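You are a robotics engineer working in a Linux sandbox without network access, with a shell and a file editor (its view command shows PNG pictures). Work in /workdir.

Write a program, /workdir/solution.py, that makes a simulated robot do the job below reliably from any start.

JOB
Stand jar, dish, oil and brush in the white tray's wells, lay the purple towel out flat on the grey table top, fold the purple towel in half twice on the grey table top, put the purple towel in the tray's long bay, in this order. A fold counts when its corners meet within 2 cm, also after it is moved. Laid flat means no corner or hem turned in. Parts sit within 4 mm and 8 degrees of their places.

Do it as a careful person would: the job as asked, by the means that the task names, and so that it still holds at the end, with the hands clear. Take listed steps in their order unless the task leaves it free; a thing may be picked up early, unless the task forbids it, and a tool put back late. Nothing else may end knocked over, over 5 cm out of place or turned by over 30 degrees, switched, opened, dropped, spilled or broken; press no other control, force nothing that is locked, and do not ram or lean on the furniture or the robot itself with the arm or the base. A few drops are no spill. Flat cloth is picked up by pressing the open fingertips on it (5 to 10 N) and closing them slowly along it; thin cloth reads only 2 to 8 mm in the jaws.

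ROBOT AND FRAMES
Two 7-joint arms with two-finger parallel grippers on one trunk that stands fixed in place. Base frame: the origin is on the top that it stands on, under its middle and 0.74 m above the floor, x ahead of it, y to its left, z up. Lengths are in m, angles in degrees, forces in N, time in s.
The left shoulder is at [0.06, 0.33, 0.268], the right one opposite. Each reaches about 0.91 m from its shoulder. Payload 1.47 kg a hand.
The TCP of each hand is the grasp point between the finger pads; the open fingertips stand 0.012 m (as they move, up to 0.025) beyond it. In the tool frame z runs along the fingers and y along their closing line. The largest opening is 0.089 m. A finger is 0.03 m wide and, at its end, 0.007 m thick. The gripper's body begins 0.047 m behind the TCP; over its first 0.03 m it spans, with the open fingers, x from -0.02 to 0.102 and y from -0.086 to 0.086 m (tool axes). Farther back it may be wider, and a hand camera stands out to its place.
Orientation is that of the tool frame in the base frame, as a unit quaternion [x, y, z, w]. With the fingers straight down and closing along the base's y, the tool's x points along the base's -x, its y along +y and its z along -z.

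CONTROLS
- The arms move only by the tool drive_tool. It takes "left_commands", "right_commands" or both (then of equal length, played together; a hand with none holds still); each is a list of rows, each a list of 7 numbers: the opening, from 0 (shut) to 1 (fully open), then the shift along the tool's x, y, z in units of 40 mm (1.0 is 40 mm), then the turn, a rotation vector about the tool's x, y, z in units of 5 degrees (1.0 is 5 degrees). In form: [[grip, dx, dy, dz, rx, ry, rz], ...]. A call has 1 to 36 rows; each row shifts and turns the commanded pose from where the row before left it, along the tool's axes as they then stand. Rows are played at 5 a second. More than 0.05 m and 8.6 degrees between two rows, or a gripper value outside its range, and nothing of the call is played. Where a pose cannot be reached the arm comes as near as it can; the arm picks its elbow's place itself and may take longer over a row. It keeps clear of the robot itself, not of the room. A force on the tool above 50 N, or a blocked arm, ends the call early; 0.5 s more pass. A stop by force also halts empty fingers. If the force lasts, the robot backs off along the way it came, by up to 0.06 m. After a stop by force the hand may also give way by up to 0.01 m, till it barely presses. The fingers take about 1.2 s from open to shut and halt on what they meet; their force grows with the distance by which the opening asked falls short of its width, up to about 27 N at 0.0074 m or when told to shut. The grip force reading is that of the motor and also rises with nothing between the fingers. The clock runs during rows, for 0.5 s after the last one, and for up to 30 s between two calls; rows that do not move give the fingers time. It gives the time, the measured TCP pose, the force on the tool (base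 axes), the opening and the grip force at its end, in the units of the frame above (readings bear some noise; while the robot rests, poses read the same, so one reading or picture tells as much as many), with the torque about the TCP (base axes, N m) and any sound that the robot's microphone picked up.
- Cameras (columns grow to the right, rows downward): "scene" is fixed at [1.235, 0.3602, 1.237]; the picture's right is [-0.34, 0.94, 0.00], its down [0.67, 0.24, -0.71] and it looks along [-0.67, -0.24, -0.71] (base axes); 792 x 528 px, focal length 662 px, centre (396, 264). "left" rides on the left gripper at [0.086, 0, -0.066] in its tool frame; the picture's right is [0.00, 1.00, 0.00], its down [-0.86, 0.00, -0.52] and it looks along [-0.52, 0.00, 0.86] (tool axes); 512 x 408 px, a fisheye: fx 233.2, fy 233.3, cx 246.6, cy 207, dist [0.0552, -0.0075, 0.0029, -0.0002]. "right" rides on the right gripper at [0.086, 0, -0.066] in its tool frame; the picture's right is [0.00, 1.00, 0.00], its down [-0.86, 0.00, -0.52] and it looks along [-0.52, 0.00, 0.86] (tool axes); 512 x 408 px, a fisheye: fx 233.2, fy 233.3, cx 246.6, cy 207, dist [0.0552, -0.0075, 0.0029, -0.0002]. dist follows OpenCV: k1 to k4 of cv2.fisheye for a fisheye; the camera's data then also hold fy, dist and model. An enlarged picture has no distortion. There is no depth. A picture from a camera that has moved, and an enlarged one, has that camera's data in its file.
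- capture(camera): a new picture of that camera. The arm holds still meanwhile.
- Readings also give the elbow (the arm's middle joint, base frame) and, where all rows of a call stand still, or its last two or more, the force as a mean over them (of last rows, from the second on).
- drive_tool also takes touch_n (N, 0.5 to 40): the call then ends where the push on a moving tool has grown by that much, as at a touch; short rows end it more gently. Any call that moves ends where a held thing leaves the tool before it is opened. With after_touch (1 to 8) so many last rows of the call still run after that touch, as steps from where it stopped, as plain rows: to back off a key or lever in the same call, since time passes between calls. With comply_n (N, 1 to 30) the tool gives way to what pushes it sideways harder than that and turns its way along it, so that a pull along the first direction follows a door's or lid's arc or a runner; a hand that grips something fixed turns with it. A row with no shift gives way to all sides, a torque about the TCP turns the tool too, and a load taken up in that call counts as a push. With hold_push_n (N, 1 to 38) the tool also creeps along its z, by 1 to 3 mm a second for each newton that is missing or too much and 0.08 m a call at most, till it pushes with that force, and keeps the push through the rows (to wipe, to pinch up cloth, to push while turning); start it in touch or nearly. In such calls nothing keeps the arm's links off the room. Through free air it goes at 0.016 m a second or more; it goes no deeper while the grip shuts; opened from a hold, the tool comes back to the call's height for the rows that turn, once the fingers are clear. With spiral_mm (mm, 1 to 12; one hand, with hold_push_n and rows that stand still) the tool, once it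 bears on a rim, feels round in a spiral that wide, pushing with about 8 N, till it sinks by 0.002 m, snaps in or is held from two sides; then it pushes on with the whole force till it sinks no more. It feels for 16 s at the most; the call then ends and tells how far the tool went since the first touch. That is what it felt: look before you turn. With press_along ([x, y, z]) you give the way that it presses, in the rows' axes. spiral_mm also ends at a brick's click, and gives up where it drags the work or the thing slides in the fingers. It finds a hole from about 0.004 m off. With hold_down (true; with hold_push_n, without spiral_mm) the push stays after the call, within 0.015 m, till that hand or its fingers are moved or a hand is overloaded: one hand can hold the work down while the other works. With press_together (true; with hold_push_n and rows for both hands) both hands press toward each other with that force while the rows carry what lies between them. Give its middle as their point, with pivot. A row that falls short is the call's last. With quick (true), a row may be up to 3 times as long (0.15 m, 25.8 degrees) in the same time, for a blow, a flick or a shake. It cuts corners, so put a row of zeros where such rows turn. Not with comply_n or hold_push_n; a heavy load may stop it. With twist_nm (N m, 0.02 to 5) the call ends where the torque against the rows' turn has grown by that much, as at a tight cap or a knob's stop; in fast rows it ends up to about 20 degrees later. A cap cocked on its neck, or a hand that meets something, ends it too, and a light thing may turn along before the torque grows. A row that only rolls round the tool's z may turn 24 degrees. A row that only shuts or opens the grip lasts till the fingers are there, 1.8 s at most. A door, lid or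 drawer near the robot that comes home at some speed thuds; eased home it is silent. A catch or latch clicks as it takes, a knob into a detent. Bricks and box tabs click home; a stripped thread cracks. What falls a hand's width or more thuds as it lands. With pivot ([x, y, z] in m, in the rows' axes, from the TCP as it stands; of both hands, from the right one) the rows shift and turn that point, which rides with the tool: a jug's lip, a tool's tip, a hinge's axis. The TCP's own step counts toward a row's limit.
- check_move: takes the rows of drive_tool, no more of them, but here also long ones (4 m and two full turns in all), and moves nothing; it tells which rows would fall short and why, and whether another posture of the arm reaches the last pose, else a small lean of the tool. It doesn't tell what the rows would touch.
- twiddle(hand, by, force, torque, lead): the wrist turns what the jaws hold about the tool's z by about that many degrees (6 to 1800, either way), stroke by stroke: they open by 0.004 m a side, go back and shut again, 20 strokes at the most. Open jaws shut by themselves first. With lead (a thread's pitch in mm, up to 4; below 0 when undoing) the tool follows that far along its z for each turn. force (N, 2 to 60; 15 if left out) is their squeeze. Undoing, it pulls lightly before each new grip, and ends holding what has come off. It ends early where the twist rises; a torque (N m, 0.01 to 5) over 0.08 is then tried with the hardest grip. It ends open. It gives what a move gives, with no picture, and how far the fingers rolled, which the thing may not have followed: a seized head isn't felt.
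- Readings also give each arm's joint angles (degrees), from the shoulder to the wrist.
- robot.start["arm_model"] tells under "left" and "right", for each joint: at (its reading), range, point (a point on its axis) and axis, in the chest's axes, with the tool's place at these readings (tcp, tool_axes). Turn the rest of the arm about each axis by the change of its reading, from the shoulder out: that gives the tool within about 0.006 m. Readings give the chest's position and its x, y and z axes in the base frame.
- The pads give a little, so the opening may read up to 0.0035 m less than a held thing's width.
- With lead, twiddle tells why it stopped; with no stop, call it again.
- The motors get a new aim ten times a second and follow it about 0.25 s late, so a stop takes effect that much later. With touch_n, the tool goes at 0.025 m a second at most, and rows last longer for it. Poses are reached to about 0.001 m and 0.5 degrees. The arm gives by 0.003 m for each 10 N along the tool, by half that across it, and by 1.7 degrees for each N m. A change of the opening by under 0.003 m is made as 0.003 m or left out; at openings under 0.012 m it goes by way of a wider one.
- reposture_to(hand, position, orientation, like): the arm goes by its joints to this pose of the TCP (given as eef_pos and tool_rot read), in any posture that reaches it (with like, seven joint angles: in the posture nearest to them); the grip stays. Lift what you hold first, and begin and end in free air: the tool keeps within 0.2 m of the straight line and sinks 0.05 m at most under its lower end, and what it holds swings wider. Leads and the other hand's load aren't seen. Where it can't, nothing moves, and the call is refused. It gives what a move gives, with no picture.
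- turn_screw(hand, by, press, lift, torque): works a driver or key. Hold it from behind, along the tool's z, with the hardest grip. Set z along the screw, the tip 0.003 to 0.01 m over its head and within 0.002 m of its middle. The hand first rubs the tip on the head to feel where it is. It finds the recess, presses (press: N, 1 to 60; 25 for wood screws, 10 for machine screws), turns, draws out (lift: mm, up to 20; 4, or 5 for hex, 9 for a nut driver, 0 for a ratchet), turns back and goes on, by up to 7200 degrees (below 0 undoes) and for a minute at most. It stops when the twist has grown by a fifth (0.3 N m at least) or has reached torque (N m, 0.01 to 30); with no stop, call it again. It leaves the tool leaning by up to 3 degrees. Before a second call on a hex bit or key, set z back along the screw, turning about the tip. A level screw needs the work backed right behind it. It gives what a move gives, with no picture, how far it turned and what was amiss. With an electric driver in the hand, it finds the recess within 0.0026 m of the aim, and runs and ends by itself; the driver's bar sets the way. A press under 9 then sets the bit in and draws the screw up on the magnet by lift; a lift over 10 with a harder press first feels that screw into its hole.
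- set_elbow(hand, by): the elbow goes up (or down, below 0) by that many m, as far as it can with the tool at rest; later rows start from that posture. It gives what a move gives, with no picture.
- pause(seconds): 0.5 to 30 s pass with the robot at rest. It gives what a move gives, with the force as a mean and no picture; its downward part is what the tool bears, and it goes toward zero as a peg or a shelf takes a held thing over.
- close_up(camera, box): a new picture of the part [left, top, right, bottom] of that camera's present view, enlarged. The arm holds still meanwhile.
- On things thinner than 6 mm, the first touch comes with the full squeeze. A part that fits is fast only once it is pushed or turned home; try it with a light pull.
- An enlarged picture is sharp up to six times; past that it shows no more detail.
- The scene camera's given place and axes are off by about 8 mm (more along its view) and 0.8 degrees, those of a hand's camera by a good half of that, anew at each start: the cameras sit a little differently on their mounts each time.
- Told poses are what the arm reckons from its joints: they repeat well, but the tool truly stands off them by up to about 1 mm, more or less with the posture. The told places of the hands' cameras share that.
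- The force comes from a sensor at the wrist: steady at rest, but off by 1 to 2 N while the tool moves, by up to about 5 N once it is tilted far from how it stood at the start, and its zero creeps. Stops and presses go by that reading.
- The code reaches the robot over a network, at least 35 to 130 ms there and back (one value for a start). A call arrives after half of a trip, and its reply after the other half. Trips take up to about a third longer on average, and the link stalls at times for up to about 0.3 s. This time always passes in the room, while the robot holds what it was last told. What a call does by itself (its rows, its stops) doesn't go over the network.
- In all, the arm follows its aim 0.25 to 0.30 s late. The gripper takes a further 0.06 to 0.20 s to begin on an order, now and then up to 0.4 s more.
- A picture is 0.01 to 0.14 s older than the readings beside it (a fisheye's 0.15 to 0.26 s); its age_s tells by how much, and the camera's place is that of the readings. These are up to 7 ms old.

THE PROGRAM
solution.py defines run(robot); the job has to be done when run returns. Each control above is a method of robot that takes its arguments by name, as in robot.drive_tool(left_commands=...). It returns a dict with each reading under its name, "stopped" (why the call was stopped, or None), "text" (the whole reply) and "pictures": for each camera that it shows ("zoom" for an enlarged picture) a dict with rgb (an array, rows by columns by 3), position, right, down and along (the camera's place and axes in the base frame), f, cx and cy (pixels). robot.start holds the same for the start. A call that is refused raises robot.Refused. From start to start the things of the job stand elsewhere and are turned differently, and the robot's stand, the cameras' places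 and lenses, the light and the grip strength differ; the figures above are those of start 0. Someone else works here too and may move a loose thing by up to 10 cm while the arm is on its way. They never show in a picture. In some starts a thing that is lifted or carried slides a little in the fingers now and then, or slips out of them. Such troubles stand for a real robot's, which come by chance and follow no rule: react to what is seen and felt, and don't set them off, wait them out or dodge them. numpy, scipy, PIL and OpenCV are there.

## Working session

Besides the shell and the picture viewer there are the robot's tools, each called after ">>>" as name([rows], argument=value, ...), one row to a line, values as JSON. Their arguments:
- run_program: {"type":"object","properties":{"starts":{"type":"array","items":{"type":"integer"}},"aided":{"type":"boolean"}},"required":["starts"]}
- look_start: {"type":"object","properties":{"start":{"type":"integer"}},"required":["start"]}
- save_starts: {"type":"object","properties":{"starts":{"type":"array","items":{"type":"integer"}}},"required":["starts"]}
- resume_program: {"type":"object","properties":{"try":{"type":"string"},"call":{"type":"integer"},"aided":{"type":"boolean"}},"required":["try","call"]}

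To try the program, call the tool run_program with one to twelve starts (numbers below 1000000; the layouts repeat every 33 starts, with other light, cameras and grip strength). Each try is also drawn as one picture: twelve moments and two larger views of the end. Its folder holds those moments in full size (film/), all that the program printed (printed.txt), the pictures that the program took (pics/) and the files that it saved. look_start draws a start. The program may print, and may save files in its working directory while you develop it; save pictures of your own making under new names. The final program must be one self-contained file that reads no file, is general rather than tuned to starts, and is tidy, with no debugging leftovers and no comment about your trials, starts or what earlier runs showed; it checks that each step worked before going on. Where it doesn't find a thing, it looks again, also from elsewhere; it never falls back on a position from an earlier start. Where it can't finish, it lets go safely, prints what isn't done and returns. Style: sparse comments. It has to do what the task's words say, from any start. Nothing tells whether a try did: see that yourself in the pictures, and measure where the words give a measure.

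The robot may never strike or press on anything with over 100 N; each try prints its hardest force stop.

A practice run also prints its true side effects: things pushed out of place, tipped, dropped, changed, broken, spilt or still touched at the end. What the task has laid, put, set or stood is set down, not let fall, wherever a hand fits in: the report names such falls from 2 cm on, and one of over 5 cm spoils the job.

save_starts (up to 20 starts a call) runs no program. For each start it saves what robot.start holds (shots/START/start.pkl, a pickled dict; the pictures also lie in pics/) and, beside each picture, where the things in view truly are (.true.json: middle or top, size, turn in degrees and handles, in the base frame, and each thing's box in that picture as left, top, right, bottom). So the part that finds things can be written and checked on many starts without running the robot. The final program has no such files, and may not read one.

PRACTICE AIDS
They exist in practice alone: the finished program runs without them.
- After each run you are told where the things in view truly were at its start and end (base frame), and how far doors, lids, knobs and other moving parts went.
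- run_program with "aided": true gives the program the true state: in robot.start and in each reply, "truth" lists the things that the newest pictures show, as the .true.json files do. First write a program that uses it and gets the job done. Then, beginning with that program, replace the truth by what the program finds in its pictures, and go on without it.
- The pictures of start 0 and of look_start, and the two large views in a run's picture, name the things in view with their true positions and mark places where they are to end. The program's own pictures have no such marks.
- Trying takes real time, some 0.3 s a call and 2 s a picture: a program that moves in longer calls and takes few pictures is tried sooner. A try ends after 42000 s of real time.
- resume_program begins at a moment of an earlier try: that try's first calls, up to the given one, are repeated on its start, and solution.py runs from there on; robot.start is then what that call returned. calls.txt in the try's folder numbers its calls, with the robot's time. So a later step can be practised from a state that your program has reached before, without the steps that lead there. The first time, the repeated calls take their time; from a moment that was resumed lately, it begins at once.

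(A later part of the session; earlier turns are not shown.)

```bash
cd /workdir && cat dev/job3.py
```

```text
class TowelWork(WellWork):
    def __init__(self, robot):
        super().__init__(robot)
        self.towel = None
        self.drawn = None

    def outline(self, hand, xy, z, close=False):
        """The towel seen from two sides, so that what stands up from the table shows."""
        height, target = (0.25, at(xy, 0.02)) if close else (0.3, None)
        shifts = sorted((vec(0, -0.07), vec(0, 0.07)), key=lambda s: np.linalg.norm(xy + s - self.pos(hand)[:2]))
        return Shape([classify(self.look(hand, xy + s, height, 0, target, 110), self.tray) for s in shifts], z)

    def see_towel(self, z=0.004):
        """The whole outline, looked for where the towel was last and then around."""
        places = [vec(0.47, -0.36), LAYOUT, vec(0.4, 0.32), vec(0.22, -0.05)]
        places = places if self.towel is None else [self.towel] + places
        for _ in range(7):
            xy = places.pop(0)
            hand = nearer_hand(xy - (0, 0.06))
            shape = self.outline(hand, xy, z)
            off = np.linalg.norm(shape.middle - xy)
            if shape.whole and off < 0.12:
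                self.towel = shape.middle
                close = self.outline(hand, shape.middle, z, True) if shape.radius < 0.15 else shape
                return close if close.whole else shape
            if shape.cover > 0.03 and off > 0.02:
                places.insert(0, shape.middle)
            if not places:
                break
        raise Failed("the towel is nowhere to be seen")

    def sharpen(self, hand, corner, shape):
        """Where the outermost edges at a corner cross, measured from straight above."""
        heading = 90 if hand == "right" else -90
        view = classify(self.look(hand, corner - way(heading) * CAMERA[0], 0.16, heading, at(corner, 0), 70), self.tray)
        points = Grid(corner - 0.03, corner + 0.03, 0.0005).points(shape.z)
        cloth = points[ndimage.binary_opening(view.sample(points, view.purple) > 0.5, iterations=2)]
        outward = np.array([w * np.sign(w @ (corner - shape.middle)) for w in shape.frame()[1:3]])
        beyond = (cloth[:, :2] - corner) @ outward.T
        beyond = beyond[(beyond > -0.018).all(1)].max(0, initial=-1)
        if np.abs(beyond).max() > 0.016:
            raise Failed("the towel's corner is not where it was")
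        return corner + beyond @ outward

    def pinch(self, pinches, push=8):
        """Pinches with one hand or both; tells whether all of them hold cloth."""
        paths = {}
        for hand in sorted(pinches, key=lambda h: abs(self.pos(h)[1])):
            pinch = pinches[hand]
            p, R = pinch.pose(pinch.opening, 0.006)
            self.travel(hand, p - pinch.run_in + UP * 0.095, R, pinch.opening, clear=0.16)
            paths[hand] = [(p - pinch.run_in + UP * 0.02, R), (p - pinch.run_in, R), (p - pinch.run_in, R), (p, R)]
        self.follow(paths, 0.1)
        level = {}
        for hand, pinch in pinches.items():
            p, R = pinch.pose(pinch.opening)
            self.go(hand, p, R, touch_n=4)
            level[hand] = 0.001 + max(self.pos(hand)[2] - p[2], 0)
        self.follow({h: [(*p.pose(w, level[h]), w) for w in p.closing()] for h, p in pinches.items()}, hold_push_n=push)
        return self.holds(pinches)

    def holds(self, hands):
        return all(self.width(hand) > 0.001 for hand in hands)

    def move_cloth(self, paths, speed):
        """Follows the paths; tells whether the hands got to their ends with the cloth."""
        legs = [{h: path[part] for h, path in paths.items()} for part in (slice(1), slice(1, None))]
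        return all(not self.follow(leg, speed) and self.holds(leg) for leg in legs)

    def release(self, hands, opening):
        """Opens the fingers, draws them back along themselves and rises."""
        self.fingers({h: max(opening, self.opening[h]) for h in hands}, steps=2, rest=2)
        paths = {}
        for h in hands:
            back, R = self.pos(h) - self.rot(h)[:, 2] * 0.04, self.rot(h)
            paths[h] = [(back, R), (at(back, max(back[2], 0.15)), tool(split(R)[0]))]
        self.follow(paths, 0.12)

    def stroke_off(self, ways, z):
        """Opens the leading fingers; the trailing ones then smooth the pinched edge out as the hands leave."""
        paths = {}
        for h, out in ways.items():
            tips, R = (self.pos(h) + self.rot(h)[:, 2] * 0.025)[:2], tool(split(self.rot(h))[0])
            paths[h] = [(*tips_at(tips + f * out, height, R), 0.036)
                        for f, height in ((0.014, z + 0.002), (0.03, z), (0.065, z), (0.07, z + 0.02))]
        self.follow(paths, 0.04)
        self.follow({h: [(at(self.pos(h), 0.15), self.rot(h))] for h in ways}, 0.15)

    def hands_off(self):
        """Lets go of the cloth, after lowering what hangs from a hand."""
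        for hand in HANDS:
            if self.is_shut(hand) and self.holds([hand]) and self.pos(hand)[2] > 0.09:
                low = at((self.pos(hand)[:2] + LAYOUT) / 2, 0.07)
                self.go(hand, low, tool(split(self.rot(hand))[0]), speed=0.15)
        low = [h for h in HANDS if self.is_shut(h) or self.pos(h)[2] < 0.09]
        if low:
            self.release(low, 0.04)

    def lay(self, pinches):
        """Lifts the towel by both hands, draws it taut and lays it down; gives the span between the hands."""
        out = {"left": 1, "right": -1}
        edge = self.pos("left")[:2] - self.pos("right")[:2]
        side = 1 if sum(p.inward for p in pinches.values()) @ perp(edge) > 0 else -1
        span, hang = np.clip(np.linalg.norm(edge), 0.28, 0.35), SHORT - 0.03
        R = {h: tool(np.copysign(90, self.rot(h)[:2, 0] @ edge)) for h in HANDS}

        def bar(steps):
            """Places of both hands; x counts from where the held edge is to end."""
            return {h: [tips_at(LAYOUT + vec(side * (SHORT / 2 - 0.017 + x), out[h] * span / 2), z, R[h])
                        for x, z in steps] for h in HANDS}

        raised = [(-0.19, hang + 0.05)]
        if not self.move_cloth({h: [(self.pos(h) + UP * 0.06, self.rot(h))] + p for h, p in bar(raised).items()}, 0.15):
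            return 0
        span = np.hypot(SHORT, LONG) - 0.055
        self.follow(bar(raised), touch_n=3.5)
        span = np.linalg.norm(self.pos("left") - self.pos("right")) - 0.006
        if span > LONG - 0.01:
            side, hang = -1, 0.21
        self.towel = LAYOUT
        steps = [(-hang - 0.06, hang + 0.05), (-hang - 0.02, hang + 0.005), (-0.045, 0.025), (-0.025, 0.011), (0, 0.009)]
        if not (self.holds(HANDS) and self.move_cloth(bar(steps), 0.15)):
            return 0
        if span < LONG - 0.01:
            self.stroke_off({h: vec(side, 0.2 * out[h]) for h in HANDS}, 0.007)
        return span

    def spread(self, pinches):
        """Lays the towel out by two corners. If they prove opposite, the right hand changes to a third one."""
        if self.lay(pinches) < LONG - 0.01:
            return
        self.release(["right"], 0.04)
        held = self.pos("left")[:2]
        for tip in self.outline("right", LAYOUT - (0, 0.16), 0.006).corners():
            if tip.p[0] > held[0] + 0.1 and abs(np.linalg.norm(tip.p - held) - LONG + 0.03) < 0.05:
                pinches = {"right": Pinch.at_corner("right", tip, held)}
                if pinches["right"].possible("right") and self.pinch(pinches):
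                    self.lay(pinches)
                return

    def slide(self, shape, shift, swing):
        """Slides and turns the towel as it lies, under the right hand's fingertips."""
        lead = max(((shape.line - shape.middle) @ unit(shift)).max() - 0.07, 0)
        cloth = shape.grid.points(0)[ndimage.distance_transform_edt(shape.mask) > 0.02][:, :2]
        spot = cloth[np.argmin(np.linalg.norm(cloth - shape.middle - lead * unit(shift), axis=1))]
        heading = wrap(2 * bearing(shift) - swing - 90) / 2 + 45
        self.use("right")
        self.travel("right", at(spot, 0.09), tool(heading), 0.08)
        self.go("right", at(spot, 0.014), touch_n=4)
        self.go("right", self.pos("right") + at(shift, 0), tool(heading + swing), speed=0.08)
        self.go("right", at(self.pos("right"), 0.16))
        self.towel = shape.middle + shift

    def draw_out(self, corner, other):
        """The left hand draws a corner away from another, which the right hand then takes; gives its pinch."""
        pinch = Pinch.at_corner("left", corner, other.p)
        self.use("left")
        if not self.pinch({"left": pinch}):
            return None
        goal = vec(0.5, other.p[1] + 0.33)
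        swing = wrap(bearing(other.p - goal) - bearing(corner.edge_to(other.p)[0]))
        path = [tips_at(pinch.held + f * (goal - pinch.held), z, tool(pinch.heading + min(1.5 * f, 1) * swing))
                for f, z in ((0.03, 0.04), (0.4, 0.12), (1, 0.08))]
        self.towel = (goal + other.p) / 2
        if not self.move_cloth({"left": path}, 0.1):
            return None
        for tip in self.outline("right", other.p - (0, 0.07), 0.004).corners():
            pinch = Pinch.at_corner("right", tip, goal)
            if np.linalg.norm(tip.p - other.p) < 0.12 and tip.flaw < CLEAN + 1 and pinch.possible("right"):
                return pinch
        return None

    def first_hold(self, shape, turn_no):
        """A pinch for the right hand: at a corner that lies on the table, else anywhere on the outline."""
        options = []
        for corner in shape.corners()[:4]:
            pinches = [Pinch.at_corner("right", corner, corner.p + edge) for edge in corner.edges]
            pinches.sort(key=lambda p: self.room.read(self.room.floor, p.edge - p.inward * 0.02))
            options += [p for p in pinches if p.possible("right") and corner.flaw < CLEAN + 1][:1]
        if options and turn_no % 4 < 3:
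            return options[turn_no % len(options)]
        n = len(shape.line)
        for i in np.argsort(np.linalg.norm(shape.line - vec(0.45, -0.3), axis=1))[::10]:
            along = unit(shape.line[(i + 8) % n] - shape.line[i - 8])
            inward = perp(along) * (1 if shape.read(shape.mask, shape.line[i] + 0.012 * perp(along)) else -1)
            pinch = Pinch("two plies", shape.line[i], inward, bearing(along * np.sign(along @ way(radial("right", shape.line[i])))))
            if pinch.possible("right"):
                return pinch
        raise Failed("the towel is out of reach")

    def unravel(self, shape, turn_no):
        """Hung by one corner and trailed over the table, the towel offers the opposite one to the other hand."""
        self.use("right")
        first = self.first_hold(shape, turn_no)
        if not self.pinch({"right": first}):
            return
        here, x = self.pos("right"), LAYOUT[0] + 0.02
        hang = [(here + UP * 0.05, self.rot("right")), (handy("right", here, 0.25), tool(20)),
                (vec(x, 0.06, 0.53), tool(60, 30, 40)), (vec(x, 0.0, 0.46), tool(60, 20, 40)),
                (vec(x, -0.19, 0.25), tool(70)), (vec(x, -0.42, 0.045), tool(70, 20, 90))]
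        self.towel = vec(x, -0.2)
        if not self.move_cloth({"right": hang}, 0.18):
            return
        shape = self.outline("left", vec(x, 0.04), 0.004)
        tips = [c for c in shape.corners() if c.p[1] > shape.line[:, 1].max() - 0.04]
        tip = tips[0] if tips else Corner(shape.line[np.argmax(shape.line[:, 1])], (way(-45), way(-135)), 9)
        pinches = {"left": Pinch.at_corner("left", tip, self.pos("right"))}
        if pinches["left"].possible("left") and self.pinch(pinches):
            self.spread(pinches)

    def flatten(self, shape, turn_no, afresh=False):
        """One step towards a flat towel."""
        pairs = [] if afresh else shape.pairs()
        if pairs and shape.cover < 0.6 and np.linalg.norm(HEAP_PLACE - shape.middle) > 0.1:
            a, b = pairs[0]
            return self.slide(shape, HEAP_PLACE - shape.middle, np.clip(wrap(-100 - bearing(b.p - a.p)), -45, 45))
        for a, b in pairs:
            pinches = {"left": Pinch.at_corner("left", a, b.p), "right": Pinch.at_corner("right", b, a.p)}
            apart = a.p[1] - b.p[1] > 0.27
            if (apart or b.p[1] < -0.04) and all(p.possible(h) for h, p in pinches.items()):
                pinches = pinches if apart else {"right": self.draw_out(a, b)}
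                if pinches["right"] and self.pinch(pinches):
                    self.spread(pinches)
                return
        self.unravel(shape, turn_no)

    def fold_once(self, shape):
        """Both hands bring the far long edge over onto the near one."""
        near_right, far_right, far_left, near_left = (
            self.sharpen(hand, corner, shape) for hand, corner in zip(("right", "right", "left", "left"), shape.quad()))
        along = unit(far_right - far_left)
        inward = -perp(along)
        ends = {"left": (far_left, near_left, along), "right": (far_right, near_right, -along)}
        pinches = {h: Pinch("one ply", far + CORNER_IN * e, inward, bearing(e)) for h, (far, _, e) in ends.items()}
        if not self.pinch(pinches):
            return
        # share of the way, height, lean, and how much the hands draw apart
        sweep = [(0.1, 0.03, -10, 0.001), (0.25, 0.068, 0, 0.002), (0.5, 0.092, 0, 0.002),
                 (0.78, 0.067, 0, 0.002), (0.98, 0.035, 0, 0.002), (1, 0.015, 0, 0.001)]
        paths = {}
        for h, (_, near, e) in ends.items():
            a, b = pinches[h].held, near + CORNER_IN * e - inward * (0.037 + 0.002 * (h == 'right') - 0.002 * (h == 'left')) + along * PLY_SHIFT
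            paths[h] = [tips_at(a + (b - a) * f - e * apart, z, tool(bearing(e), lean, bearing(-inward)))
                        for f, z, lean, apart in sweep]
        if self.move_cloth(paths, 0.1):
            self.stroke_off({h: inward for h in HANDS}, 0.013)
        self.towel = shape.middle + inward * SHORT / 4

    def fold_again(self, shape):
        """The right hand brings the left end over onto the right one."""
        _, across, long_way, _ = shape.frame()
        right, left = (self.sharpen("right", corner, shape) for corner in shape.quad()[[0, 3]])
        pinch = Pinch("two plies", left + across * 0.035, -long_way, bearing(-across))
        if not self.pinch({"right": pinch}):
            return
        a, b = pinch.held, right + across * 0.035 + long_way * 0.043
        sweep = [(0.07, 0.042, -20), (0.24, 0.107, 0), (0.5, 0.135, 20), (0.75, 0.107, 40), (0.93, 0.055, 50),
                 (1, 0.034, 50), (1, 0.022, 50)]
        path = [tips_at(a + (b - a) * f, z, tool(pinch.heading, lean, bearing(long_way))) for f, z, lean in sweep]
        self.towel = shape.middle - long_way * LONG / 4
        if self.move_cloth({"right": path}, 0.1):
            R = self.rot("right")
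            upper = R[:, 1] * np.sign(R[2, 1])
            self.go("right", self.pos("right") + upper * (0.024 - self.width("right")) / 2, R, 0.024, speed=0.03)
            self.release(["right"], 0.024)

    def pat(self, shape):
        """Presses the packet's pinched corner flat."""
        _, across, long_way, _ = shape.frame()
        spot = shape.quad()[0] + across * 0.02 + long_way * 0.016
        self.travel("right", at(spot, 0.075), tool(bearing(across)), 0.017, clear=0.15)
        self.go("right", at(spot, 0.03), touch_n=6)
        self.go("right", at(spot, 0.15), speed=0.1)

    def stow(self, shape):
        """The left hand draws the packet by its last crease over the tray's end into the bay."""
        _, _, far_left, near_left = shape.quad()
        middle, _, long_way, size = shape.frame()
        crease = middle + long_way * size[1] / 2
        pinch = Pinch("crease", crease, -long_way, bearing(-perp(long_way)))
        self.use("left")
        if not self.pinch({"left": pinch}, push=6):
            return
        ahead = perp(way(self.tray[2]))

        def pose(xy, z, towards, lean=15):
            return tips_at(xy, z, tool(bearing(-perp(towards)), lean, bearing(towards)))

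        path = [pose(pinch.held, 0.025, long_way, -20), pose(pinch.held + long_way * 0.01, 0.03, long_way),
                pose(pinch.held + long_way * 0.04, 0.04, long_way)]
        path += [pose(on_tray(self.tray, (0, y)), z, ahead) for y, z in ((-0.215, 0.06), (-0.03, 0.06), (0.02, 0.04), (0.03, 0.02))]
        self.towel = on_tray(self.tray, (0, -0.036))
        if self.move_cloth({"left": path}, 0.08):
            self.go("left", self.pos("left") + at(ahead, 0) * 0.012, opening=0.04, speed=0.03)
            self.fingers({"left": 0.04}, rest=1)
            self.go("left", self.pos("left") + UP * 0.12, speed=0.1)
```

```bash
cd /workdir && cat dev/towel.py dev/motion.py
```

```text
# ---------------------------------------------------------------- the towel

SHORT, LONG = 0.275, 0.415
LAYOUT = vec(0.44, 0.02)
HEAP_PLACE = vec(0.45, -0.06)
CORNER_IN = 0.024
CLEAN = 2.5
PLY_SHIFT = 0.01  # the inner ply of a second fold comes out longer


class Corner:
    def __init__(self, p, edges, flaw):
        self.p, self.edges, self.flaw = p, edges, flaw

    def edge_to(self, goal):
        """Of the corner's two edges the one that leads towards a place, and its normal into the cloth."""
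        along, other = sorted(self.edges, key=lambda e: -e @ (goal[:2] - self.p))
        return along, perp(along) * np.sign(perp(along) @ other)


class Shape:
    """The towel's outline as pictures show it."""

    grid = Grid((0.0, -0.72), (0.72, 0.6), 0.001)

    def __init__(self, views, z):
        self.views, self.z = views, z
        points = self.grid.points(z)
        seen = [v.sees(points, 2) & ~v.behind_hand(points) for v in views]
        purple = [s & (v.sample(points, v.purple) > 0.5) for v, s in zip(views, seen)]
        bare = np.any([s & ~p for s, p in zip(seen, purple)], axis=0)
        self.raised = np.any(purple, axis=0) & bare
        mask = ndimage.binary_closing(ndimage.binary_opening(np.any(purple, axis=0) & ~bare, iterations=2), iterations=5)
        contours = cv2.findContours(mask.astype(np.uint8), cv2.RETR_EXTERNAL, cv2.CHAIN_APPROX_NONE)[0]
        contour = max(contours, key=cv2.contourArea, default=np.zeros((1, 1, 2), np.int32))
        self.mask = cv2.fillPoly(np.zeros(mask.shape, np.uint8), [contour], 1) > 0
        self.cover = self.mask.sum() * self.grid.cell ** 2 / (SHORT * LONG)
        self.whole = self.cover > 0.07 and np.any(seen, axis=0)[ndimage.binary_dilation(self.mask, iterations=4)].all()
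        line = ndimage.gaussian_filter1d(self.grid.metres(contour[:, 0]), 1.0, axis=0, mode="wrap")
        length = np.r_[0, np.cumsum(np.linalg.norm(np.diff(line, axis=0), axis=1))]
        self.line = np.column_stack([np.interp(np.arange(0, length[-1] + 1e-6, 0.002), length, c) for c in line.T])
        self.middle = (self.line.min(0) + self.line.max(0)) / 2
        self.radius = np.linalg.norm(self.line - self.middle, axis=1).max()

    def read(self, layer, xy):
        j, i = np.moveaxis(np.round(self.grid.cells(xy)).astype(int), -1, 0)
        return layer[i.clip(0, layer.shape[0] - 1), j.clip(0, layer.shape[1] - 1)]

    def corners(self):
        """Sharp, square places of the outline that lie on the table, the cleanest first."""
        line, n = self.line, len(self.line)
        parallax = cv2.GaussianBlur(self.raised.astype(np.float32), (0, 0), 0.009 / self.grid.cell)
        found = []
        for i in range(n):
            sides = [line[(i + s * np.arange(3, 24)) % n] for s in (1, -1)]
            a, b = (unit(s[8] - s[0]) for s in sides)
            if abs(a @ b) > 0.75 or not self.read(self.mask, line[i] + 0.01 * unit(a + b)):
                continue
            tip = sides[0][0] + a * ((sides[1][0] - sides[0][0]) @ perp(b)) / (a @ perp(b))
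            runs = [np.sum(np.maximum.accumulate(np.abs((s - s[0]) @ perp(e))) < 0.002) for s, e in zip(sides, (a, b))]
            a, b = (unit(s[max(r - 1, 8)] - s[0]) for s, r in zip(sides, runs))
            flaw = abs(a @ b) / 0.4 + np.linalg.norm(tip - line[i]) / 0.004 + (42 - sum(runs)) / 20
            found.append(Corner((tip + line[i]) / 2, (a, b), flaw + self.read(parallax, line[i]) / 0.1))
        best = []
        for corner in sorted(found, key=lambda c: c.flaw):
            if all(np.linalg.norm(corner.p - c.p) > 0.025 for c in best):
                best.append(corner)
        return best

    def frame(self):
        """The middle, short way, long way (towards +y) and size of the rectangle around the outline."""
        middle, size, angle = cv2.minAreaRect(self.line.astype(np.float32))
        long_way = perp(way(angle)) if size[0] < size[1] else way(angle)
        long_way = long_way * np.copysign(1, long_way[1])
        return vec(*middle), -perp(long_way), long_way, np.sort(size)

    def quad(self):
        """The outline's four outermost points: near and far at the right end, far and near at the left."""
        _, short_way, long_way, _ = self.frame()
        return np.array([self.line[np.argmax(self.line @ (a * short_way + b * long_way))]
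                         for a, b in ((-1, -1), (1, -1), (1, 1), (-1, 1))])

    def sides(self):
        quad = self.quad()
        return np.linalg.norm(np.roll(quad, -1, 0) - quad, axis=1)

    def dent(self):
        """How far the outline strays from the straight lines between its outermost points."""
        quad = self.quad().astype(np.float32)
        return max(abs(cv2.pointPolygonTest(quad, (float(x), float(y)), True)) for x, y in self.line)

    def is_flat(self, slack):
        return (self.whole and np.abs(self.sides() + 0.004 - (SHORT, LONG) * 2).max() < slack and self.dent() < slack
                and sum(c.flaw < CLEAN + 0.5 for c in self.corners()) >= 4)

    def pairs(self):
        """Corners that may share a long edge, the left one first and the likeliest pair first."""
        corners = [c for c in self.corners() if c.flaw < CLEAN]
        found = []
        for a in corners:
            for b in corners:
                span = np.linalg.norm(b.p - a.p)
                if a.p[1] > b.p[1] and (0.33 if self.cover > 0.6 else 0.1) < span < LONG + 0.02:
                    (ea, na), (eb, nb) = a.edge_to(b.p), b.edge_to(a.p)
                    aim = (ea - eb) @ (b.p - a.p) / span / 2
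                    found.append((a.flaw + b.flaw + 10 * abs(LONG - span) + 15 * (1 - aim) - 2 * (na @ nb), a, b))
        return [pair[1:] for pair in sorted(found, key=lambda f: f[0])]


class Pinch:
    """Takes an edge of the towel: one finger pins the cloth, the other sweeps the edge up against it."""

    # how far in it pins, first and last opening, height of the cloth, greatest lean; a harder squeeze leaves a kink
    KINDS = {"one ply": (0.030, 0.048, 0.005, 0.004, 20), "two plies": (0.055, 0.073, 0.0105, 0.007, 30),
             "crease": (0.036, 0.06, 0.014, 0.015, 20)}

    def __init__(self, kind, edge, inward, heading, run_in=(0, 0)):
        self.inward, self.heading, self.run_in = inward, heading, at(run_in, 0)
        self.depth, self.opening, self.shut, self.pile, self.lean = self.KINDS[kind]
        self.fold = self.shut + 0.002
        self.edge, self.spot = edge, edge + inward * self.depth
        self.held = self.spot - inward * self.fold / 2

    @classmethod
    def at_corner(cls, hand, corner, goal):
        along, inward = corner.edge_to(goal)
        heading = bearing(along)
        if abs(wrap(heading - radial(hand, corner.p))) > 135:
            heading += 180
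        pinch = cls("one ply", corner.p + along * CORNER_IN, inward, heading, run_in=0.018 * (along + inward))
        if not pinch.possible(hand):
            pinch.lean = 4
        return pinch

    def closing(self):
        return [self.opening] * 2 + list(np.linspace(self.opening, self.shut, 10)) + [self.shut] * 2

    def pose(self, opening, height=0.001):
        """Leans so that the outer fingertip runs on the table while the inner one rests on the cloth."""
        opening = max(opening, self.fold)
        lean = min(np.degrees(np.arcsin(min(1, self.pile / (opening + 0.007)))), self.lean)
        R = tool(self.heading, lean, bearing(self.inward))
        pin = at(self.spot, (opening + 0.007) * np.sin(np.radians(lean)) + height)
        return pin - R[:, 1] * np.sign(R[:2, 1] @ self.inward) * opening / 2 - R[:, 2] * tip_reach(opening), R

    def possible(self, hand):
        outer = self.spot - self.inward * (self.opening + 0.004)
        return (np.all(outer < TABLE[1]) and np.all(outer > TABLE[0])
                and all(in_reach(hand, *self.pose(w, z)) for w, z in ((0, 0), (self.opening, 0), (self.opening, 0.1))))


def tips_at(xy, z, R):
    """The pose that has the shut fingertips at a place."""
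    return at(xy, z) - R[:, 2] * 0.025, R
import numpy as np
import cv2
from scipy import ndimage
from scipy.optimize import least_squares
from scipy.spatial.transform import Rotation

HANDS = ("left", "right")
SHOULDER = {"left": np.array([0.06, 0.33]), "right": np.array([0.06, -0.33])}
FULL_OPEN = 0.0887
ELBOW_BACK = -0.115  # a screen stands right behind the table
UP = np.array([0.0, 0.0, 1.0])


class Failed(Exception):
    pass


# ---------------------------------------------------------------- geometry

def vec(*a):
    return np.array(a, float)


def unit(v):
    return np.asarray(v, float) / (np.linalg.norm(v) + 1e-12)


def at(xy, z):
    return vec(xy[0], xy[1], z)


def bearing(v):
    return float(np.degrees(np.arctan2(v[1], v[0])))


def way(deg):
    return vec(np.cos(np.radians(deg)), np.sin(np.radians(deg)))


def wrap(deg):
    return (deg + 180.0) % 360.0 - 180.0


def perp(v):
    return vec(-v[1], v[0])


def turn(rotvec):
    return Rotation.from_rotvec(rotvec).as_matrix()


def tool(heading, lean=0.0, toward=0.0):
    """Fingers down with the camera side at `heading`, then the tips swung by `lean` to `toward`."""
    c, s = way(heading)
    upright = np.array([[c, s, 0], [s, -c, 0], [0, 0, -1.0]])
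    return turn(np.radians(lean) * at(-perp(way(toward)), 0)) @ upright


def split(R):
    """The heading and the swing (a level rotation vector) that make up a tool orientation."""
    axis = np.cross(-UP, R[:, 2])
    swing = unit(axis) * np.arctan2(np.linalg.norm(axis), -R[2, 2])
    return bearing((turn(-swing) @ R)[:, 0]), swing


def tip_reach(width):
    """How far the fingertips stand beyond the TCP at this opening."""
    return float(np.interp(width, [0, 0.013, 0.026, 0.04, 0.062, 0.075, 0.089],
                           [0.0245, 0.0251, 0.025, 0.0241, 0.0205, 0.017, 0.0123]))


# ---------------------------------------------------------------- arms

def plain_posture(hand, p, R):
    """The joint angles that reach a pose with the elbow upright, and how many degrees they have to spare."""
    z = R[:, 2]
    head = p - 0.247 * z - at(SHOULDER[hand], 0.268)
    upper, fore = 0.2977, 0.3512
    crank = unit(at(head, 0) - z * (at(head, 0) @ z))
    for _ in range(6):
        wrist = head - 0.076 * crank
        out = at(unit(wrist[:2]), 0)
        reach = np.linalg.norm(wrist)
        span = np.clip(reach, 0.06, 0.648)
        rise = np.arctan2(wrist @ out, wrist[2]) - np.arccos((upper ** 2 + span ** 2 - fore ** 2) / (2 * upper * span))
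        j2 = np.degrees(rise) - 10.2
        j4 = 202.9 - np.degrees(np.arccos((upper ** 2 + fore ** 2 - span ** 2) / (2 * upper * fore)))
        c, s = way(180 - j2 - j4)
        forearm, under = s * out - c * UP, -c * out - s * UP
        change = unit(forearm - z * (forearm @ z)) - crank
        crank = unit(crank + 0.75 * change)
    side = 1 if hand == "right" else -1
    j5 = side * np.degrees(np.arctan2(z @ np.cross(UP, out), z @ under))
    j6 = np.degrees(np.arccos(np.clip(forearm @ z, -1, 1)))
    j7 = side * np.degrees(np.arctan2(np.cross(crank, R[:, 0]) @ z, crank @ R[:, 0]))
    elbow_x = SHOULDER[hand][0] + upper * np.sin(rise) * out[0]
    spare = min(177 - j4, j6 - 12, 150 - j6, 110 - abs(j5), 170 - abs(j7),
                (0.635 - reach) * 400, (elbow_x - ELBOW_BACK) * 400, 40 - 1000 * np.linalg.norm(change))
    return [float(x) for x in (side * bearing(out), j2, 0, j4, j5, j6, j7)], spare


def in_reach(hand, p, R):
    return plain_posture(hand, p, R)[1] > 0


def other_hand(hand):
    return HANDS[hand == "left"]


def nearer_hand(xy):
    return "left" if xy[1] > 0.05 else "right"


def radial(hand, xy):
    return bearing(np.asarray(xy)[:2] - SHOULDER[hand])


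def handy(hand, xy, z):
    """The nearest place to this one that the upright tool reaches with ease."""
    d = np.asarray(xy)[:2] - SHOULDER[hand]
    return at(SHOULDER[hand] + unit(d) * np.clip(np.linalg.norm(d), 0.29, 0.70 - 0.28 * max(z - 0.05, 0)), z)


def between(hand, a, b):
    """Poses on the line from a to b, and their whole turn; it takes the way round that the last joint allows."""
    (p0, R0), (p1, R1) = a, b
    (h0, s0), (h1, s1) = split(R0), split(R1)
    az0, az1 = radial(hand, p0), radial(hand, p1)
    sweep = wrap(h1 - h0) if abs(wrap(h1 - h0)) < 20 else wrap(az1 - az0) + wrap(h1 - az1) - wrap(h0 - az0)
    angle = abs(sweep) + np.degrees(np.linalg.norm(s1 - s0))
    return (lambda t: (p0 + t * (p1 - p0), turn(s0 + t * (s1 - s0)) @ tool(h0 + t * sweep))), angle


def arc(hand, a, b, bulge=0.0):
    """Poses from a to b that go round the shoulder rather than past it."""
    line = between(hand, a, b)[0]
    r0, r1 = (np.linalg.norm(p[:2] - SHOULDER[hand]) for p, _ in (a, b))
    az0, az1 = radial(hand, a[0]), radial(hand, b[0])
    poses = []
    for t in np.linspace(0, 1, 13)[1:]:
        p, R = line(t)
        r = r0 + t * (r1 - r0) + bulge * np.sin(np.pi * t ** 0.7)
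        poses.append((at(SHOULDER[hand] + r * way(az0 + t * wrap(az1 - az0)), p[2]), R))
    return poses


def best_arc(hand, a, b):
    """The arc that suits the arm best, and the degrees that it has to spare."""
    arcs = [arc(hand, a, b, bulge) for bulge in (0, 0.05, 0.1, 0.16)]
    spares = [min(6, *(plain_posture(hand, p + UP * 0.08, R)[1] for p, R in poses)) for poses in arcs]
    return arcs[int(np.argmax(spares))], max(spares)


class Arms:
    def __init__(self, robot):
        self.robot = robot
        self.state = dict(robot.start)
        self.opening = {h: min(robot.start[h + "_grip_width"], FULL_OPEN) for h in HANDS}

    def call(self, name, **args):
        reply = getattr(self.robot, name)(**args)
        self.state.update({k: v for k, v in reply.items() if k != "pictures"})
        return reply

    def pos(self, hand):
        return np.array(self.state[hand + "_eef_pos"], float)

    def rot(self, hand):
        return Rotation.from_quat(self.state[hand + "_tool_rot"]).as_matrix()

    def width(self, hand):
        return self.state[hand + "_grip_width"]

    def is_shut(self, hand):
        return self.opening[hand] < 0.016

    def force(self, hand):
        return np.array(self.state[hand + "_wrist_force"], float)

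    def rows(self, paths, speed, spin=7.5):
        """paths: hand -> waypoints (position, orientation[, opening]), the same number for each hand."""
        pose = {h: (self.pos(h), self.rot(h)) for h in paths}
        opening = dict(self.opening)
        rows = {h: [] for h in paths}
        for k in range(len(next(iter(paths.values())))):
            legs, n = {}, 1
            for h in paths:
                p, R = paths[h][k][:2]
                legs[h], angle = between(h, pose[h], (np.asarray(p, float), R))
                n = max(n, int(np.ceil(np.linalg.norm(p - pose[h][0]) / (speed / 5) - 0.05)),
                        int(np.ceil(angle / spin)))
            for h in paths:
                first = opening[h]
                opening[h] = paths[h][k][2] if len(paths[h][k]) > 2 else first
                for i in range(1, n + 1):
                    (p0, R0), (p, R) = pose[h], legs[h](i / n)
                    grip = np.clip((first + (opening[h] - first) * i / n) / FULL_OPEN, 0, 1)
                    spun = Rotation.from_matrix(R0.T @ R).as_rotvec(degrees=True)
                    rows[h].append([float(x) for x in (grip, *(R0.T @ (p - p0) / 0.04), *(spun / 5))])
                    pose[h] = (p, R)
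        return rows

    def play(self, rows, **options):
        """Plays the rows; returns why they were stopped, or None."""
        n = len(next(iter(rows.values())))
        for i in range(0, n, 36):
            reply = self.call("drive_tool", **{h + "_commands": r[i:i + 36] for h, r in rows.items()}, **options)
            for h, r in rows.items():
                self.opening[h] = r[i:i + 36][-1][0] * FULL_OPEN
            if reply["stopped"]:
                return reply["stopped"]
        return None

    def follow(self, paths, speed=0.22, **options):
        return self.play(self.rows(paths, speed), **options)

    def go(self, hand, p, R=None, opening=None, speed=0.22, **options):
        point = (p, self.rot(hand) if R is None else R) + (() if opening is None else (opening,))
        return self.follow({hand: [point]}, speed, **options)

    def fingers(self, openings, steps=1, rest=0, **options):
        rows = {}
        for h, w in openings.items():
            ramp = list(np.linspace(self.opening[h], w, steps + 1)[1:]) + [w] * rest
            rows[h] = [[float(np.clip(x / FULL_OPEN, 0, 1))] + [0.0] * 6 for x in ramp]
        return self.play(rows, **options)

    def settle(self, hand, p, R):
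        """Goes to a pose in free air by the joints, into the plain elbow-up posture."""
        quat = Rotation.from_matrix(R).as_quat()
        self.call("reposture_to", hand=hand, position=[float(x) for x in p],
                  orientation=[float(x) for x in quat], like=plain_posture(hand, p, R)[0])

    def travel(self, hand, p, R, opening=None, clear=0.2):
        """Rises above what stands on the table, crosses over and comes down to a pose."""
        here = self.pos(hand)
        if here[2] < clear - 0.02:
            self.go(hand, at(here, clear), speed=0.18)
        over = at(p, max(p[2], clear))
        self.settle(hand, over, R)
        if over[2] > p[2] or (opening is not None and abs(opening - self.opening[hand]) > 0.003):
            self.go(hand, p, R, opening)
        self.confirm(hand, p, R)

    def confirm(self, hand, p, R, within=0.006):
        off = Rotation.from_matrix(self.rot(hand).T @ R).magnitude()
        if np.linalg.norm(self.pos(hand) - p) > within or off > np.radians(4):
            raise Failed(f"the {hand} hand did not reach its place")
```

```bash
cd /workdir && cat dev/job1.py dev/job2.py
```

```text
# ---------------------------------------------------------------- the job

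PARK = {"left": vec(0.27, 0.62, 0.3), "right": vec(0.27, -0.62, 0.3)}
TRAY_TO_FILL = vec(0.4, 0.26, 0.0)
TRAY_ASIDE = vec(0.41, 0.42, -90.0)
TURNING_PLACE = vec(0.41, 0.3)


class Eyes(Arms):
    """The arms with their cameras."""

    def __init__(self, robot):
        super().__init__(robot)
        self.fix = {h: np.zeros(6) for h in HANDS}

    def shot(self, hand, target=None, half=100):
        if target is None:
            pic = self.call("capture", camera=hand)["pictures"][hand]
        else:
            d = self.rot(hand).T @ (target - self.pos(hand)) - CAMERA
            across = vec(d[1], d @ vec(-0.857, 0, -0.515))
            middle = vec(250, 205) + 240 * unit(across) * np.arctan2(np.linalg.norm(across), d @ vec(-0.515, 0, 0.857))
            middle = np.clip(middle, half, vec(511, 407) - half)
            box = [int(x) for x in (*(middle - half), *(middle + half))]
            pic = self.call("close_up", camera=hand, box=box)["pictures"]["zoom"]
        return View(pic, self.fix[hand], (self.rot(hand), self.width(hand)))

    def use(self, hand):
        """Gets the other hand out of the way, unless it holds something."""
        if not self.is_shut(other_hand(hand)):
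            self.park(other_hand(hand))

    def look(self, hand, xy, z, heading, target=None, half=130):
        """A picture from over a place, enlarged around a target."""
        self.use(hand)
        p = handy(hand, xy, z)
        heading = radial(hand, p) + np.clip(wrap(heading - radial(hand, p)), -150, 150)
        self.travel(hand, p, tool(heading), FULL_OPEN, clear=min(z, 0.2))
        self.fingers({hand: FULL_OPEN})
        return self.shot(hand, target, half)

    def park(self, hand):
        if np.linalg.norm(self.pos(hand) - PARK[hand]) > 0.02:
            self.travel(hand, PARK[hand], tool(radial(hand, PARK[hand])))


class TrayWork(Eyes):
    def __init__(self, robot):
        super().__init__(robot)
        self.tray = None
        self.empty_wells = list(WELLS)

    def find_tray(self):
        """Looks where the tray was last, then around; gives the picture that showed it."""
        near = [] if self.tray is None else [(self.tray[:2], 0.3, wrap(2 * self.tray[2]) / 2)]
        around = [((0.38, 0.28), 0.36, 0), ((0.38, 0.2), 0.36, 80), ((0.38, 0.36), 0.36, -80), ((0.36, 0.05), 0.36, 0)]
        for xy, z, heading in near + around:
            view = self.look("left", xy, z, heading)
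            pose, score = spot_tray(view, self.empty_wells, None if len(self.empty_wells) > 2 else self.tray[2])
            pose, _, met = fit_tray([view], pose, self.empty_wells)
            if score > 0.4 and met > (0.5 if self.fix["left"].any() else 0.1):
                self.tray = pose
                return view
        raise Failed("the tray is nowhere to be seen")

    def calibrate(self, hand):
        """Works out how the hand's camera sits on its mount, from the tray seen from several sides."""
        for _ in range(3):
            middle = handy(hand, self.tray, 0.3)[:2]
            out = radial(hand, middle)
            side = perp(way(out))
            stops = [(middle - 0.07 * side, 0.27, out + 90), (middle, 0.19, out), (middle + 0.07 * side, 0.27, out - 90),
                     (middle - 0.04 * way(out), 0.31, out + 140)]
            views = [self.look(hand, *stop) for stop in stops]
            pose, fix, met = fit_tray(views, self.tray, self.empty_wells, calibrate=True)
            if met > 0.6:
                self.fix[hand] = fix
                self.tray = pose if hand == "left" else self.tray
                return
            self.find_tray()
        raise Failed("the tray's outline does not fit the pictures")

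    def tray_route(self, goal):
        """Poses that lead to the goal; large turns are made where there is room."""
        start, swing = self.tray, wrap(goal[2] - self.tray[2])
        end = vec(goal[0], goal[1], start[2] + swing)
        stops = [start, end]
        if abs(swing) > 10:
            stops[1:1] = [at(TURNING_PLACE, start[2]), at(TURNING_PLACE, end[2])]
        route = [start]
        for a, b in zip(stops, stops[1:]):
            n = int(max(np.linalg.norm(b[:2] - a[:2]) / 0.014, abs(b[2] - a[2]) / 4.5)) + 1
            route += [a + (b - a) * k / n for k in range(1, n + 1)]
        return route

    def move_tray(self, goal, sides=(1, -1)):
        """Slides the tray by its rim; gives the pose in which it was first taken hold of."""
        taken_at = None
        for _ in range(8):
            self.find_tray()
            if np.linalg.norm(self.tray[:2] - goal[:2]) < 0.004 and abs(wrap(self.tray[2] - goal[2])) < 1.5:
                return self.tray if taken_at is None else taken_at
            route = self.tray_route(goal)
            options = []
            for side in sides:
                for along in (-0.03, -0.07, 0.03):
                    for flip in (90, -90):
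                        path = [(at(on_tray(q, (side * 0.0977, along)), 0.031), tool(q[2] + flip)) for q in route]
                        spare = np.minimum.accumulate([plain_posture("left", *q)[1] for q in path])
                        n = int(np.sum(spare > 0))
                        if n > 1 and in_reach("left", at(path[0][0], 0.15), path[0][1]):
                            options.append((n + min(spare[n - 1], 10) / 20 - abs(along + 0.03), path[:n]))
            if not options:
                raise Failed("the tray's rim is out of reach")
            path = max(options, key=lambda o: o[0])[1]
            p, R = path[0]
            self.travel("left", at(p, 0.075), R, 0.02, clear=0.15)
            if not self.go("left", p, R, touch_n=4):
                self.fingers({"left": 0}, rest=1)
                if 0.002 < self.width("left") < 0.008:
                    taken_at = self.tray if taken_at is None else taken_at
                    self.follow({"left": path[1:]}, 0.08)
                    self.tray = route[len(path) - 1]
                self.fingers({"left": 0.02}, rest=1)
            self.go("left", at(self.pos("left"), 0.15), speed=0.15)
        raise Failed("the tray would not go to its place")


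SEARCH_ROUND = [("right", vec(0.26, -0.38)), ("right", vec(0.5, -0.36)), ("right", vec(0.3, -0.06)),
                ("left", vec(0.52, 0.05)), ("left", vec(0.28, 0.3)), ("left", vec(0.52, 0.38)),
                ("right", vec(0.05, -0.56)), ("left", vec(0.08, 0.03))]
WELL_DEPTH = 0.013
SEEN = 0.1


class WellWork(TrayWork):
    def __init__(self, robot):
        super().__init__(robot)
        self.room = Room()
        self.put_backs = 0

    def loose(self):
        return [self.room.things[name] for name in self.empty_wells]

    def survey(self, hand, xy):
        """Looks at a part of the table from three sides and notes the loose things there."""
        r = max(np.linalg.norm(xy[:2] - SHOULDER[hand]), 0.29)
        views = []
        for swing in (6.6 / r, 0, -6.6 / r):
            out = radial(hand, xy) + swing
            view = self.look(hand, SHOULDER[hand] + r * way(out), 0.25, out, at(xy, 0.02), 140)
            views.append(classify(view, self.tray))
        self.room.learn(views)
        for thing in self.loose():
            foot, axis, fit = thing.search(views)
            if fit > SEEN and np.linalg.norm(foot[:2] - xy[:2]) < 0.2:
                thing.foot, thing.axis, thing.views = foot, axis, views

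    def find(self, thing):
        near = [] if thing.foot is None else [(nearer_hand(thing.foot), thing.middle)]
        thing.views = []
        for hand, xy in near + SEARCH_ROUND:
            self.survey(hand, xy)
            if thing.views:
                return
        raise Failed(f"the {thing.name} is nowhere to be seen")

    def still_there(self, hand, thing):
        """Looks at a thing from where the hand is; sharpens its pose, or forgets it if it is not there."""
        view = classify(self.shot(hand, thing.middle, 110), self.tray)
        if thing.shown(view) < 0.8:
            return True
        rest = thing.lowest(thing.foot, thing.axis)
        foot, axis, _ = thing.refine(thing.views[:3] + [view], thing.foot, thing.axis, (rest, rest), 0.003,
                                     upright=thing.axis[2] == 1)
        if thing.match([view], foot[None], axis[None])[0] < SEEN - 0.2:
            if thing.doubted is not None and np.linalg.norm(thing.doubted - thing.foot) < 0.006:
                return True
            thing.views, thing.doubted = [], thing.foot
            return False
        thing.foot, thing.axis, thing.views = foot, axis, thing.views[:3] + [view]
        return True

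    def approach(self, grip):
        self.use(grip.hand)
        self.travel(grip.hand, grip.p + UP * HOVER, grip.R, max(grip.opening, 0.07), clear=grip.p[2] + HOVER + 0.04)
        return self.still_there(grip.hand, grip.thing)

    def shut_on(self, grip):
        """Comes down from above and closes; tells whether the fingers have the thing."""
        hand, thing = grip.hand, grip.thing
        self.go(hand, at(grip.p, self.pos(hand)[2]), grip.R, grip.opening)
        if self.pos(hand)[2] > grip.p[2] + 0.003 and self.go(hand, grip.p, grip.R, touch_n=3):
            if self.pos(hand)[2] > grip.p[2] + 0.005:
                return False
            self.go(hand, self.pos(hand) + UP * 0.002)
        width = GRIP_BANDS[thing.name][2]
        self.fingers({hand: width - 0.002}, steps=4)
        self.fingers({hand: 0}, rest=1)
        return width - 0.005 < self.width(hand) < 2 * thing.radius + 0.004

    def let_go(self, hand, opening, rise=HOVER):
        self.opening[hand] = self.width(hand)
        self.fingers({hand: max(opening, self.width(hand))}, steps=3, rest=1)
        if rise:
            self.go(hand, self.pos(hand) + UP * rise, speed=0.12)

    def give_up_grip(self, grip):
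        self.let_go(grip.hand, grip.opening)
        grip.thing.views = []

    def carry(self, grip, p, R):
        """Lifts the held thing just clear of what is in the way and brings it over a pose; False if it is lost."""
        hand, thing, start = grip.hand, grip.thing, self.pos(grip.hand)
        load = np.vstack([HAND_BODY, finger_points(grip.opening), (thing.points() - grip.p) @ grip.R])
        poses = best_arc(hand, (start, grip.R), (p, R))[0]
        for lift in (0.035, 0.06, 0.085, 0.11):
            swept = np.vstack([q + UP * lift + load @ S.T for q, S in poses])
            if min(*self.room.gaps(swept, thing), self.room.above_floor(swept)) > 0.014:
                break
        stopped = self.go(hand, start + UP * lift, speed=0.1)
        stopped = stopped or self.follow({hand: [(q + UP * lift, S) for q, S in poses]}, 0.15)
        if self.width(hand) < GRIP_BANDS[thing.name][2] - 0.005:
            thing.foot = at(self.pos(hand), 0)
            return False
        if stopped:
            self.settle(hand, p + UP * 0.14, R)
        return True

    def fetch(self, grip):
        """Brings a thing to the middle of the table: stood up, or else laid so that it can be stood up."""
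        hand, thing = grip.hand, grip.thing
        if not self.approach(grip):
            return
        grip = plan_grip(self.room, hand, thing, near=grip) or grip
        p, R, foot, axis = plan_place(self.room, grip, grip.over_foot > 0.003)
        if not (self.shut_on(grip) and self.carry(grip, p, R)):
            return self.give_up_grip(grip)
        self.go(hand, p + UP * 0.03, R, speed=0.12)
        if not self.go(hand, p + UP * 0.008, R, touch_n=2):
            self.go(hand, p - UP * 0.008, R, speed=0.012, touch_n=2)
        self.let_go(hand, grip.opening)
        thing.foot, thing.axis, thing.views, thing.staged = foot, axis, [], axis[2] == 1

    def check_wells(self):
        """Measures the tray from opposite sides, so that the camera's own error cancels, and notes what sits in it."""
        for _ in range(3):
            row = on_tray(self.tray, (0, WELLS["jar"][1]))
            views = [self.look("left", row, 0.16, self.tray[2] + side, at(row, PLATE_TOP), 130) for side in (90, -90)]
            pose, _, met = fit_tray(views, self.tray, self.empty_wells)
            if met > 0.2:
                self.tray = pose
                views = [classify(view, pose) for view in views]
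                self.empty_wells = [name for name, thing in self.room.things.items()
                                    if name in self.empty_wells or not thing.sits(views, pose)]
                return
            self.find_tray()
        raise Failed("the wells are not where the tray's outline puts them")

    def seat(self, thing):
        """Takes a standing thing from above, centres it by two grips crosswise and lowers it into its well."""
        hand, height = "left", SEAT_GRIP[thing.name]
        self.check_wells()
        if np.linalg.norm(self.tray[:2] - TRAY_TO_FILL[:2]) > 0.04 or abs(self.tray[2]) > 15:
            self.move_tray(TRAY_TO_FILL)
            return
        opening = min(2 * thing.radius + 0.022, FULL_OPEN)
        R, across = tool(self.tray[2]), tool(self.tray[2] + 90)
        if not self.approach(Grip(hand, thing, thing.foot + UP * height, across, opening)):
            return
        first, grip = (Grip(hand, thing, thing.foot + UP * height, S, opening) for S in (across, R))
        if not self.shut_on(first):
            return self.give_up_grip(first)
        self.let_go(hand, opening, 0)
        well = at(on_tray(self.tray, WELLS[thing.name][:2]), PLATE_TOP)
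        brim = well + UP * height
        if not (self.shut_on(grip) and self.carry(grip, brim - UP * 0.012, R)):
            return self.give_up_grip(grip)
        self.call("set_elbow", hand=hand, by=0.1)
        self.go(hand, brim + UP * 0.02, R, speed=0.1)
        if self.put_backs < 3 and tray_agrees(self.shot(hand), self.tray, self.empty_wells[1:]) < 0.5:
            return self.put_back(grip)
        if not self.go(hand, brim + UP * 0.004, R, touch_n=3):
            self.go(hand, brim - UP * (WELL_DEPTH + 0.005), R, speed=0.012, touch_n=3)
        if self.pos(hand)[2] > brim[2] - WELL_DEPTH + 0.004 and self.width(hand) > 0.01:
            self.fingers({hand: 0}, rest=2, hold_push_n=8, spiral_mm=4)
        self.let_go(hand, 2 * thing.radius + 0.012)
        self.empty_wells.remove(thing.name)
        self.check_wells()

    def put_back(self, grip):
        """The tray is not where it was: sets the held thing down where it came from and looks for the tray."""
        self.put_backs += 1
        here = Grip(grip.hand, grip.thing, grip.p, self.rot(grip.hand), grip.opening)
        if self.carry(here, grip.p, grip.R):
            self.go(grip.hand, grip.p - UP * 0.006, grip.R, touch_n=2)
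        self.give_up_grip(grip)
        self.find_tray()

    def ready(self, thing):
        """Whether the left hand can take the thing from straight above."""
        if thing.axis[2] < 0.99 or not all(in_reach("left", at(thing.foot, z), tool(-45)) for z in (0.04, 0.19)):
            return False
        around = np.array([thing.foot + at(way(a) * (thing.radius + 0.025), 0.02) for a in range(0, 360, 20)])
        return min(self.room.gaps(around, thing)) > 0.008 and thing.foot[1] > -0.22

    def fill_wells(self):
        for _ in range(30):
            if not self.empty_wells:
                return
            thing = self.loose()[0]
            if not thing.views and not thing.staged:
                self.find(thing)
            thing.staged = False
            self.room.survey(self.tray)
            if self.ready(thing):
                self.seat(thing)
                continue
            plans = []
            for other in self.loose():
                if other.views and not self.ready(other) and (not plans or plans[0].score < 18):
                    plans += filter(None, [plan_grip(self.room, nearer_hand(other.foot), other)])
            if not plans:
                raise Failed(f"there is no room for the fingers around the {thing.name}")
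            self.fetch(max(plans, key=lambda g: g.score + 6 * (g.thing is thing)))
        raise Failed("the wells could not be filled")
```

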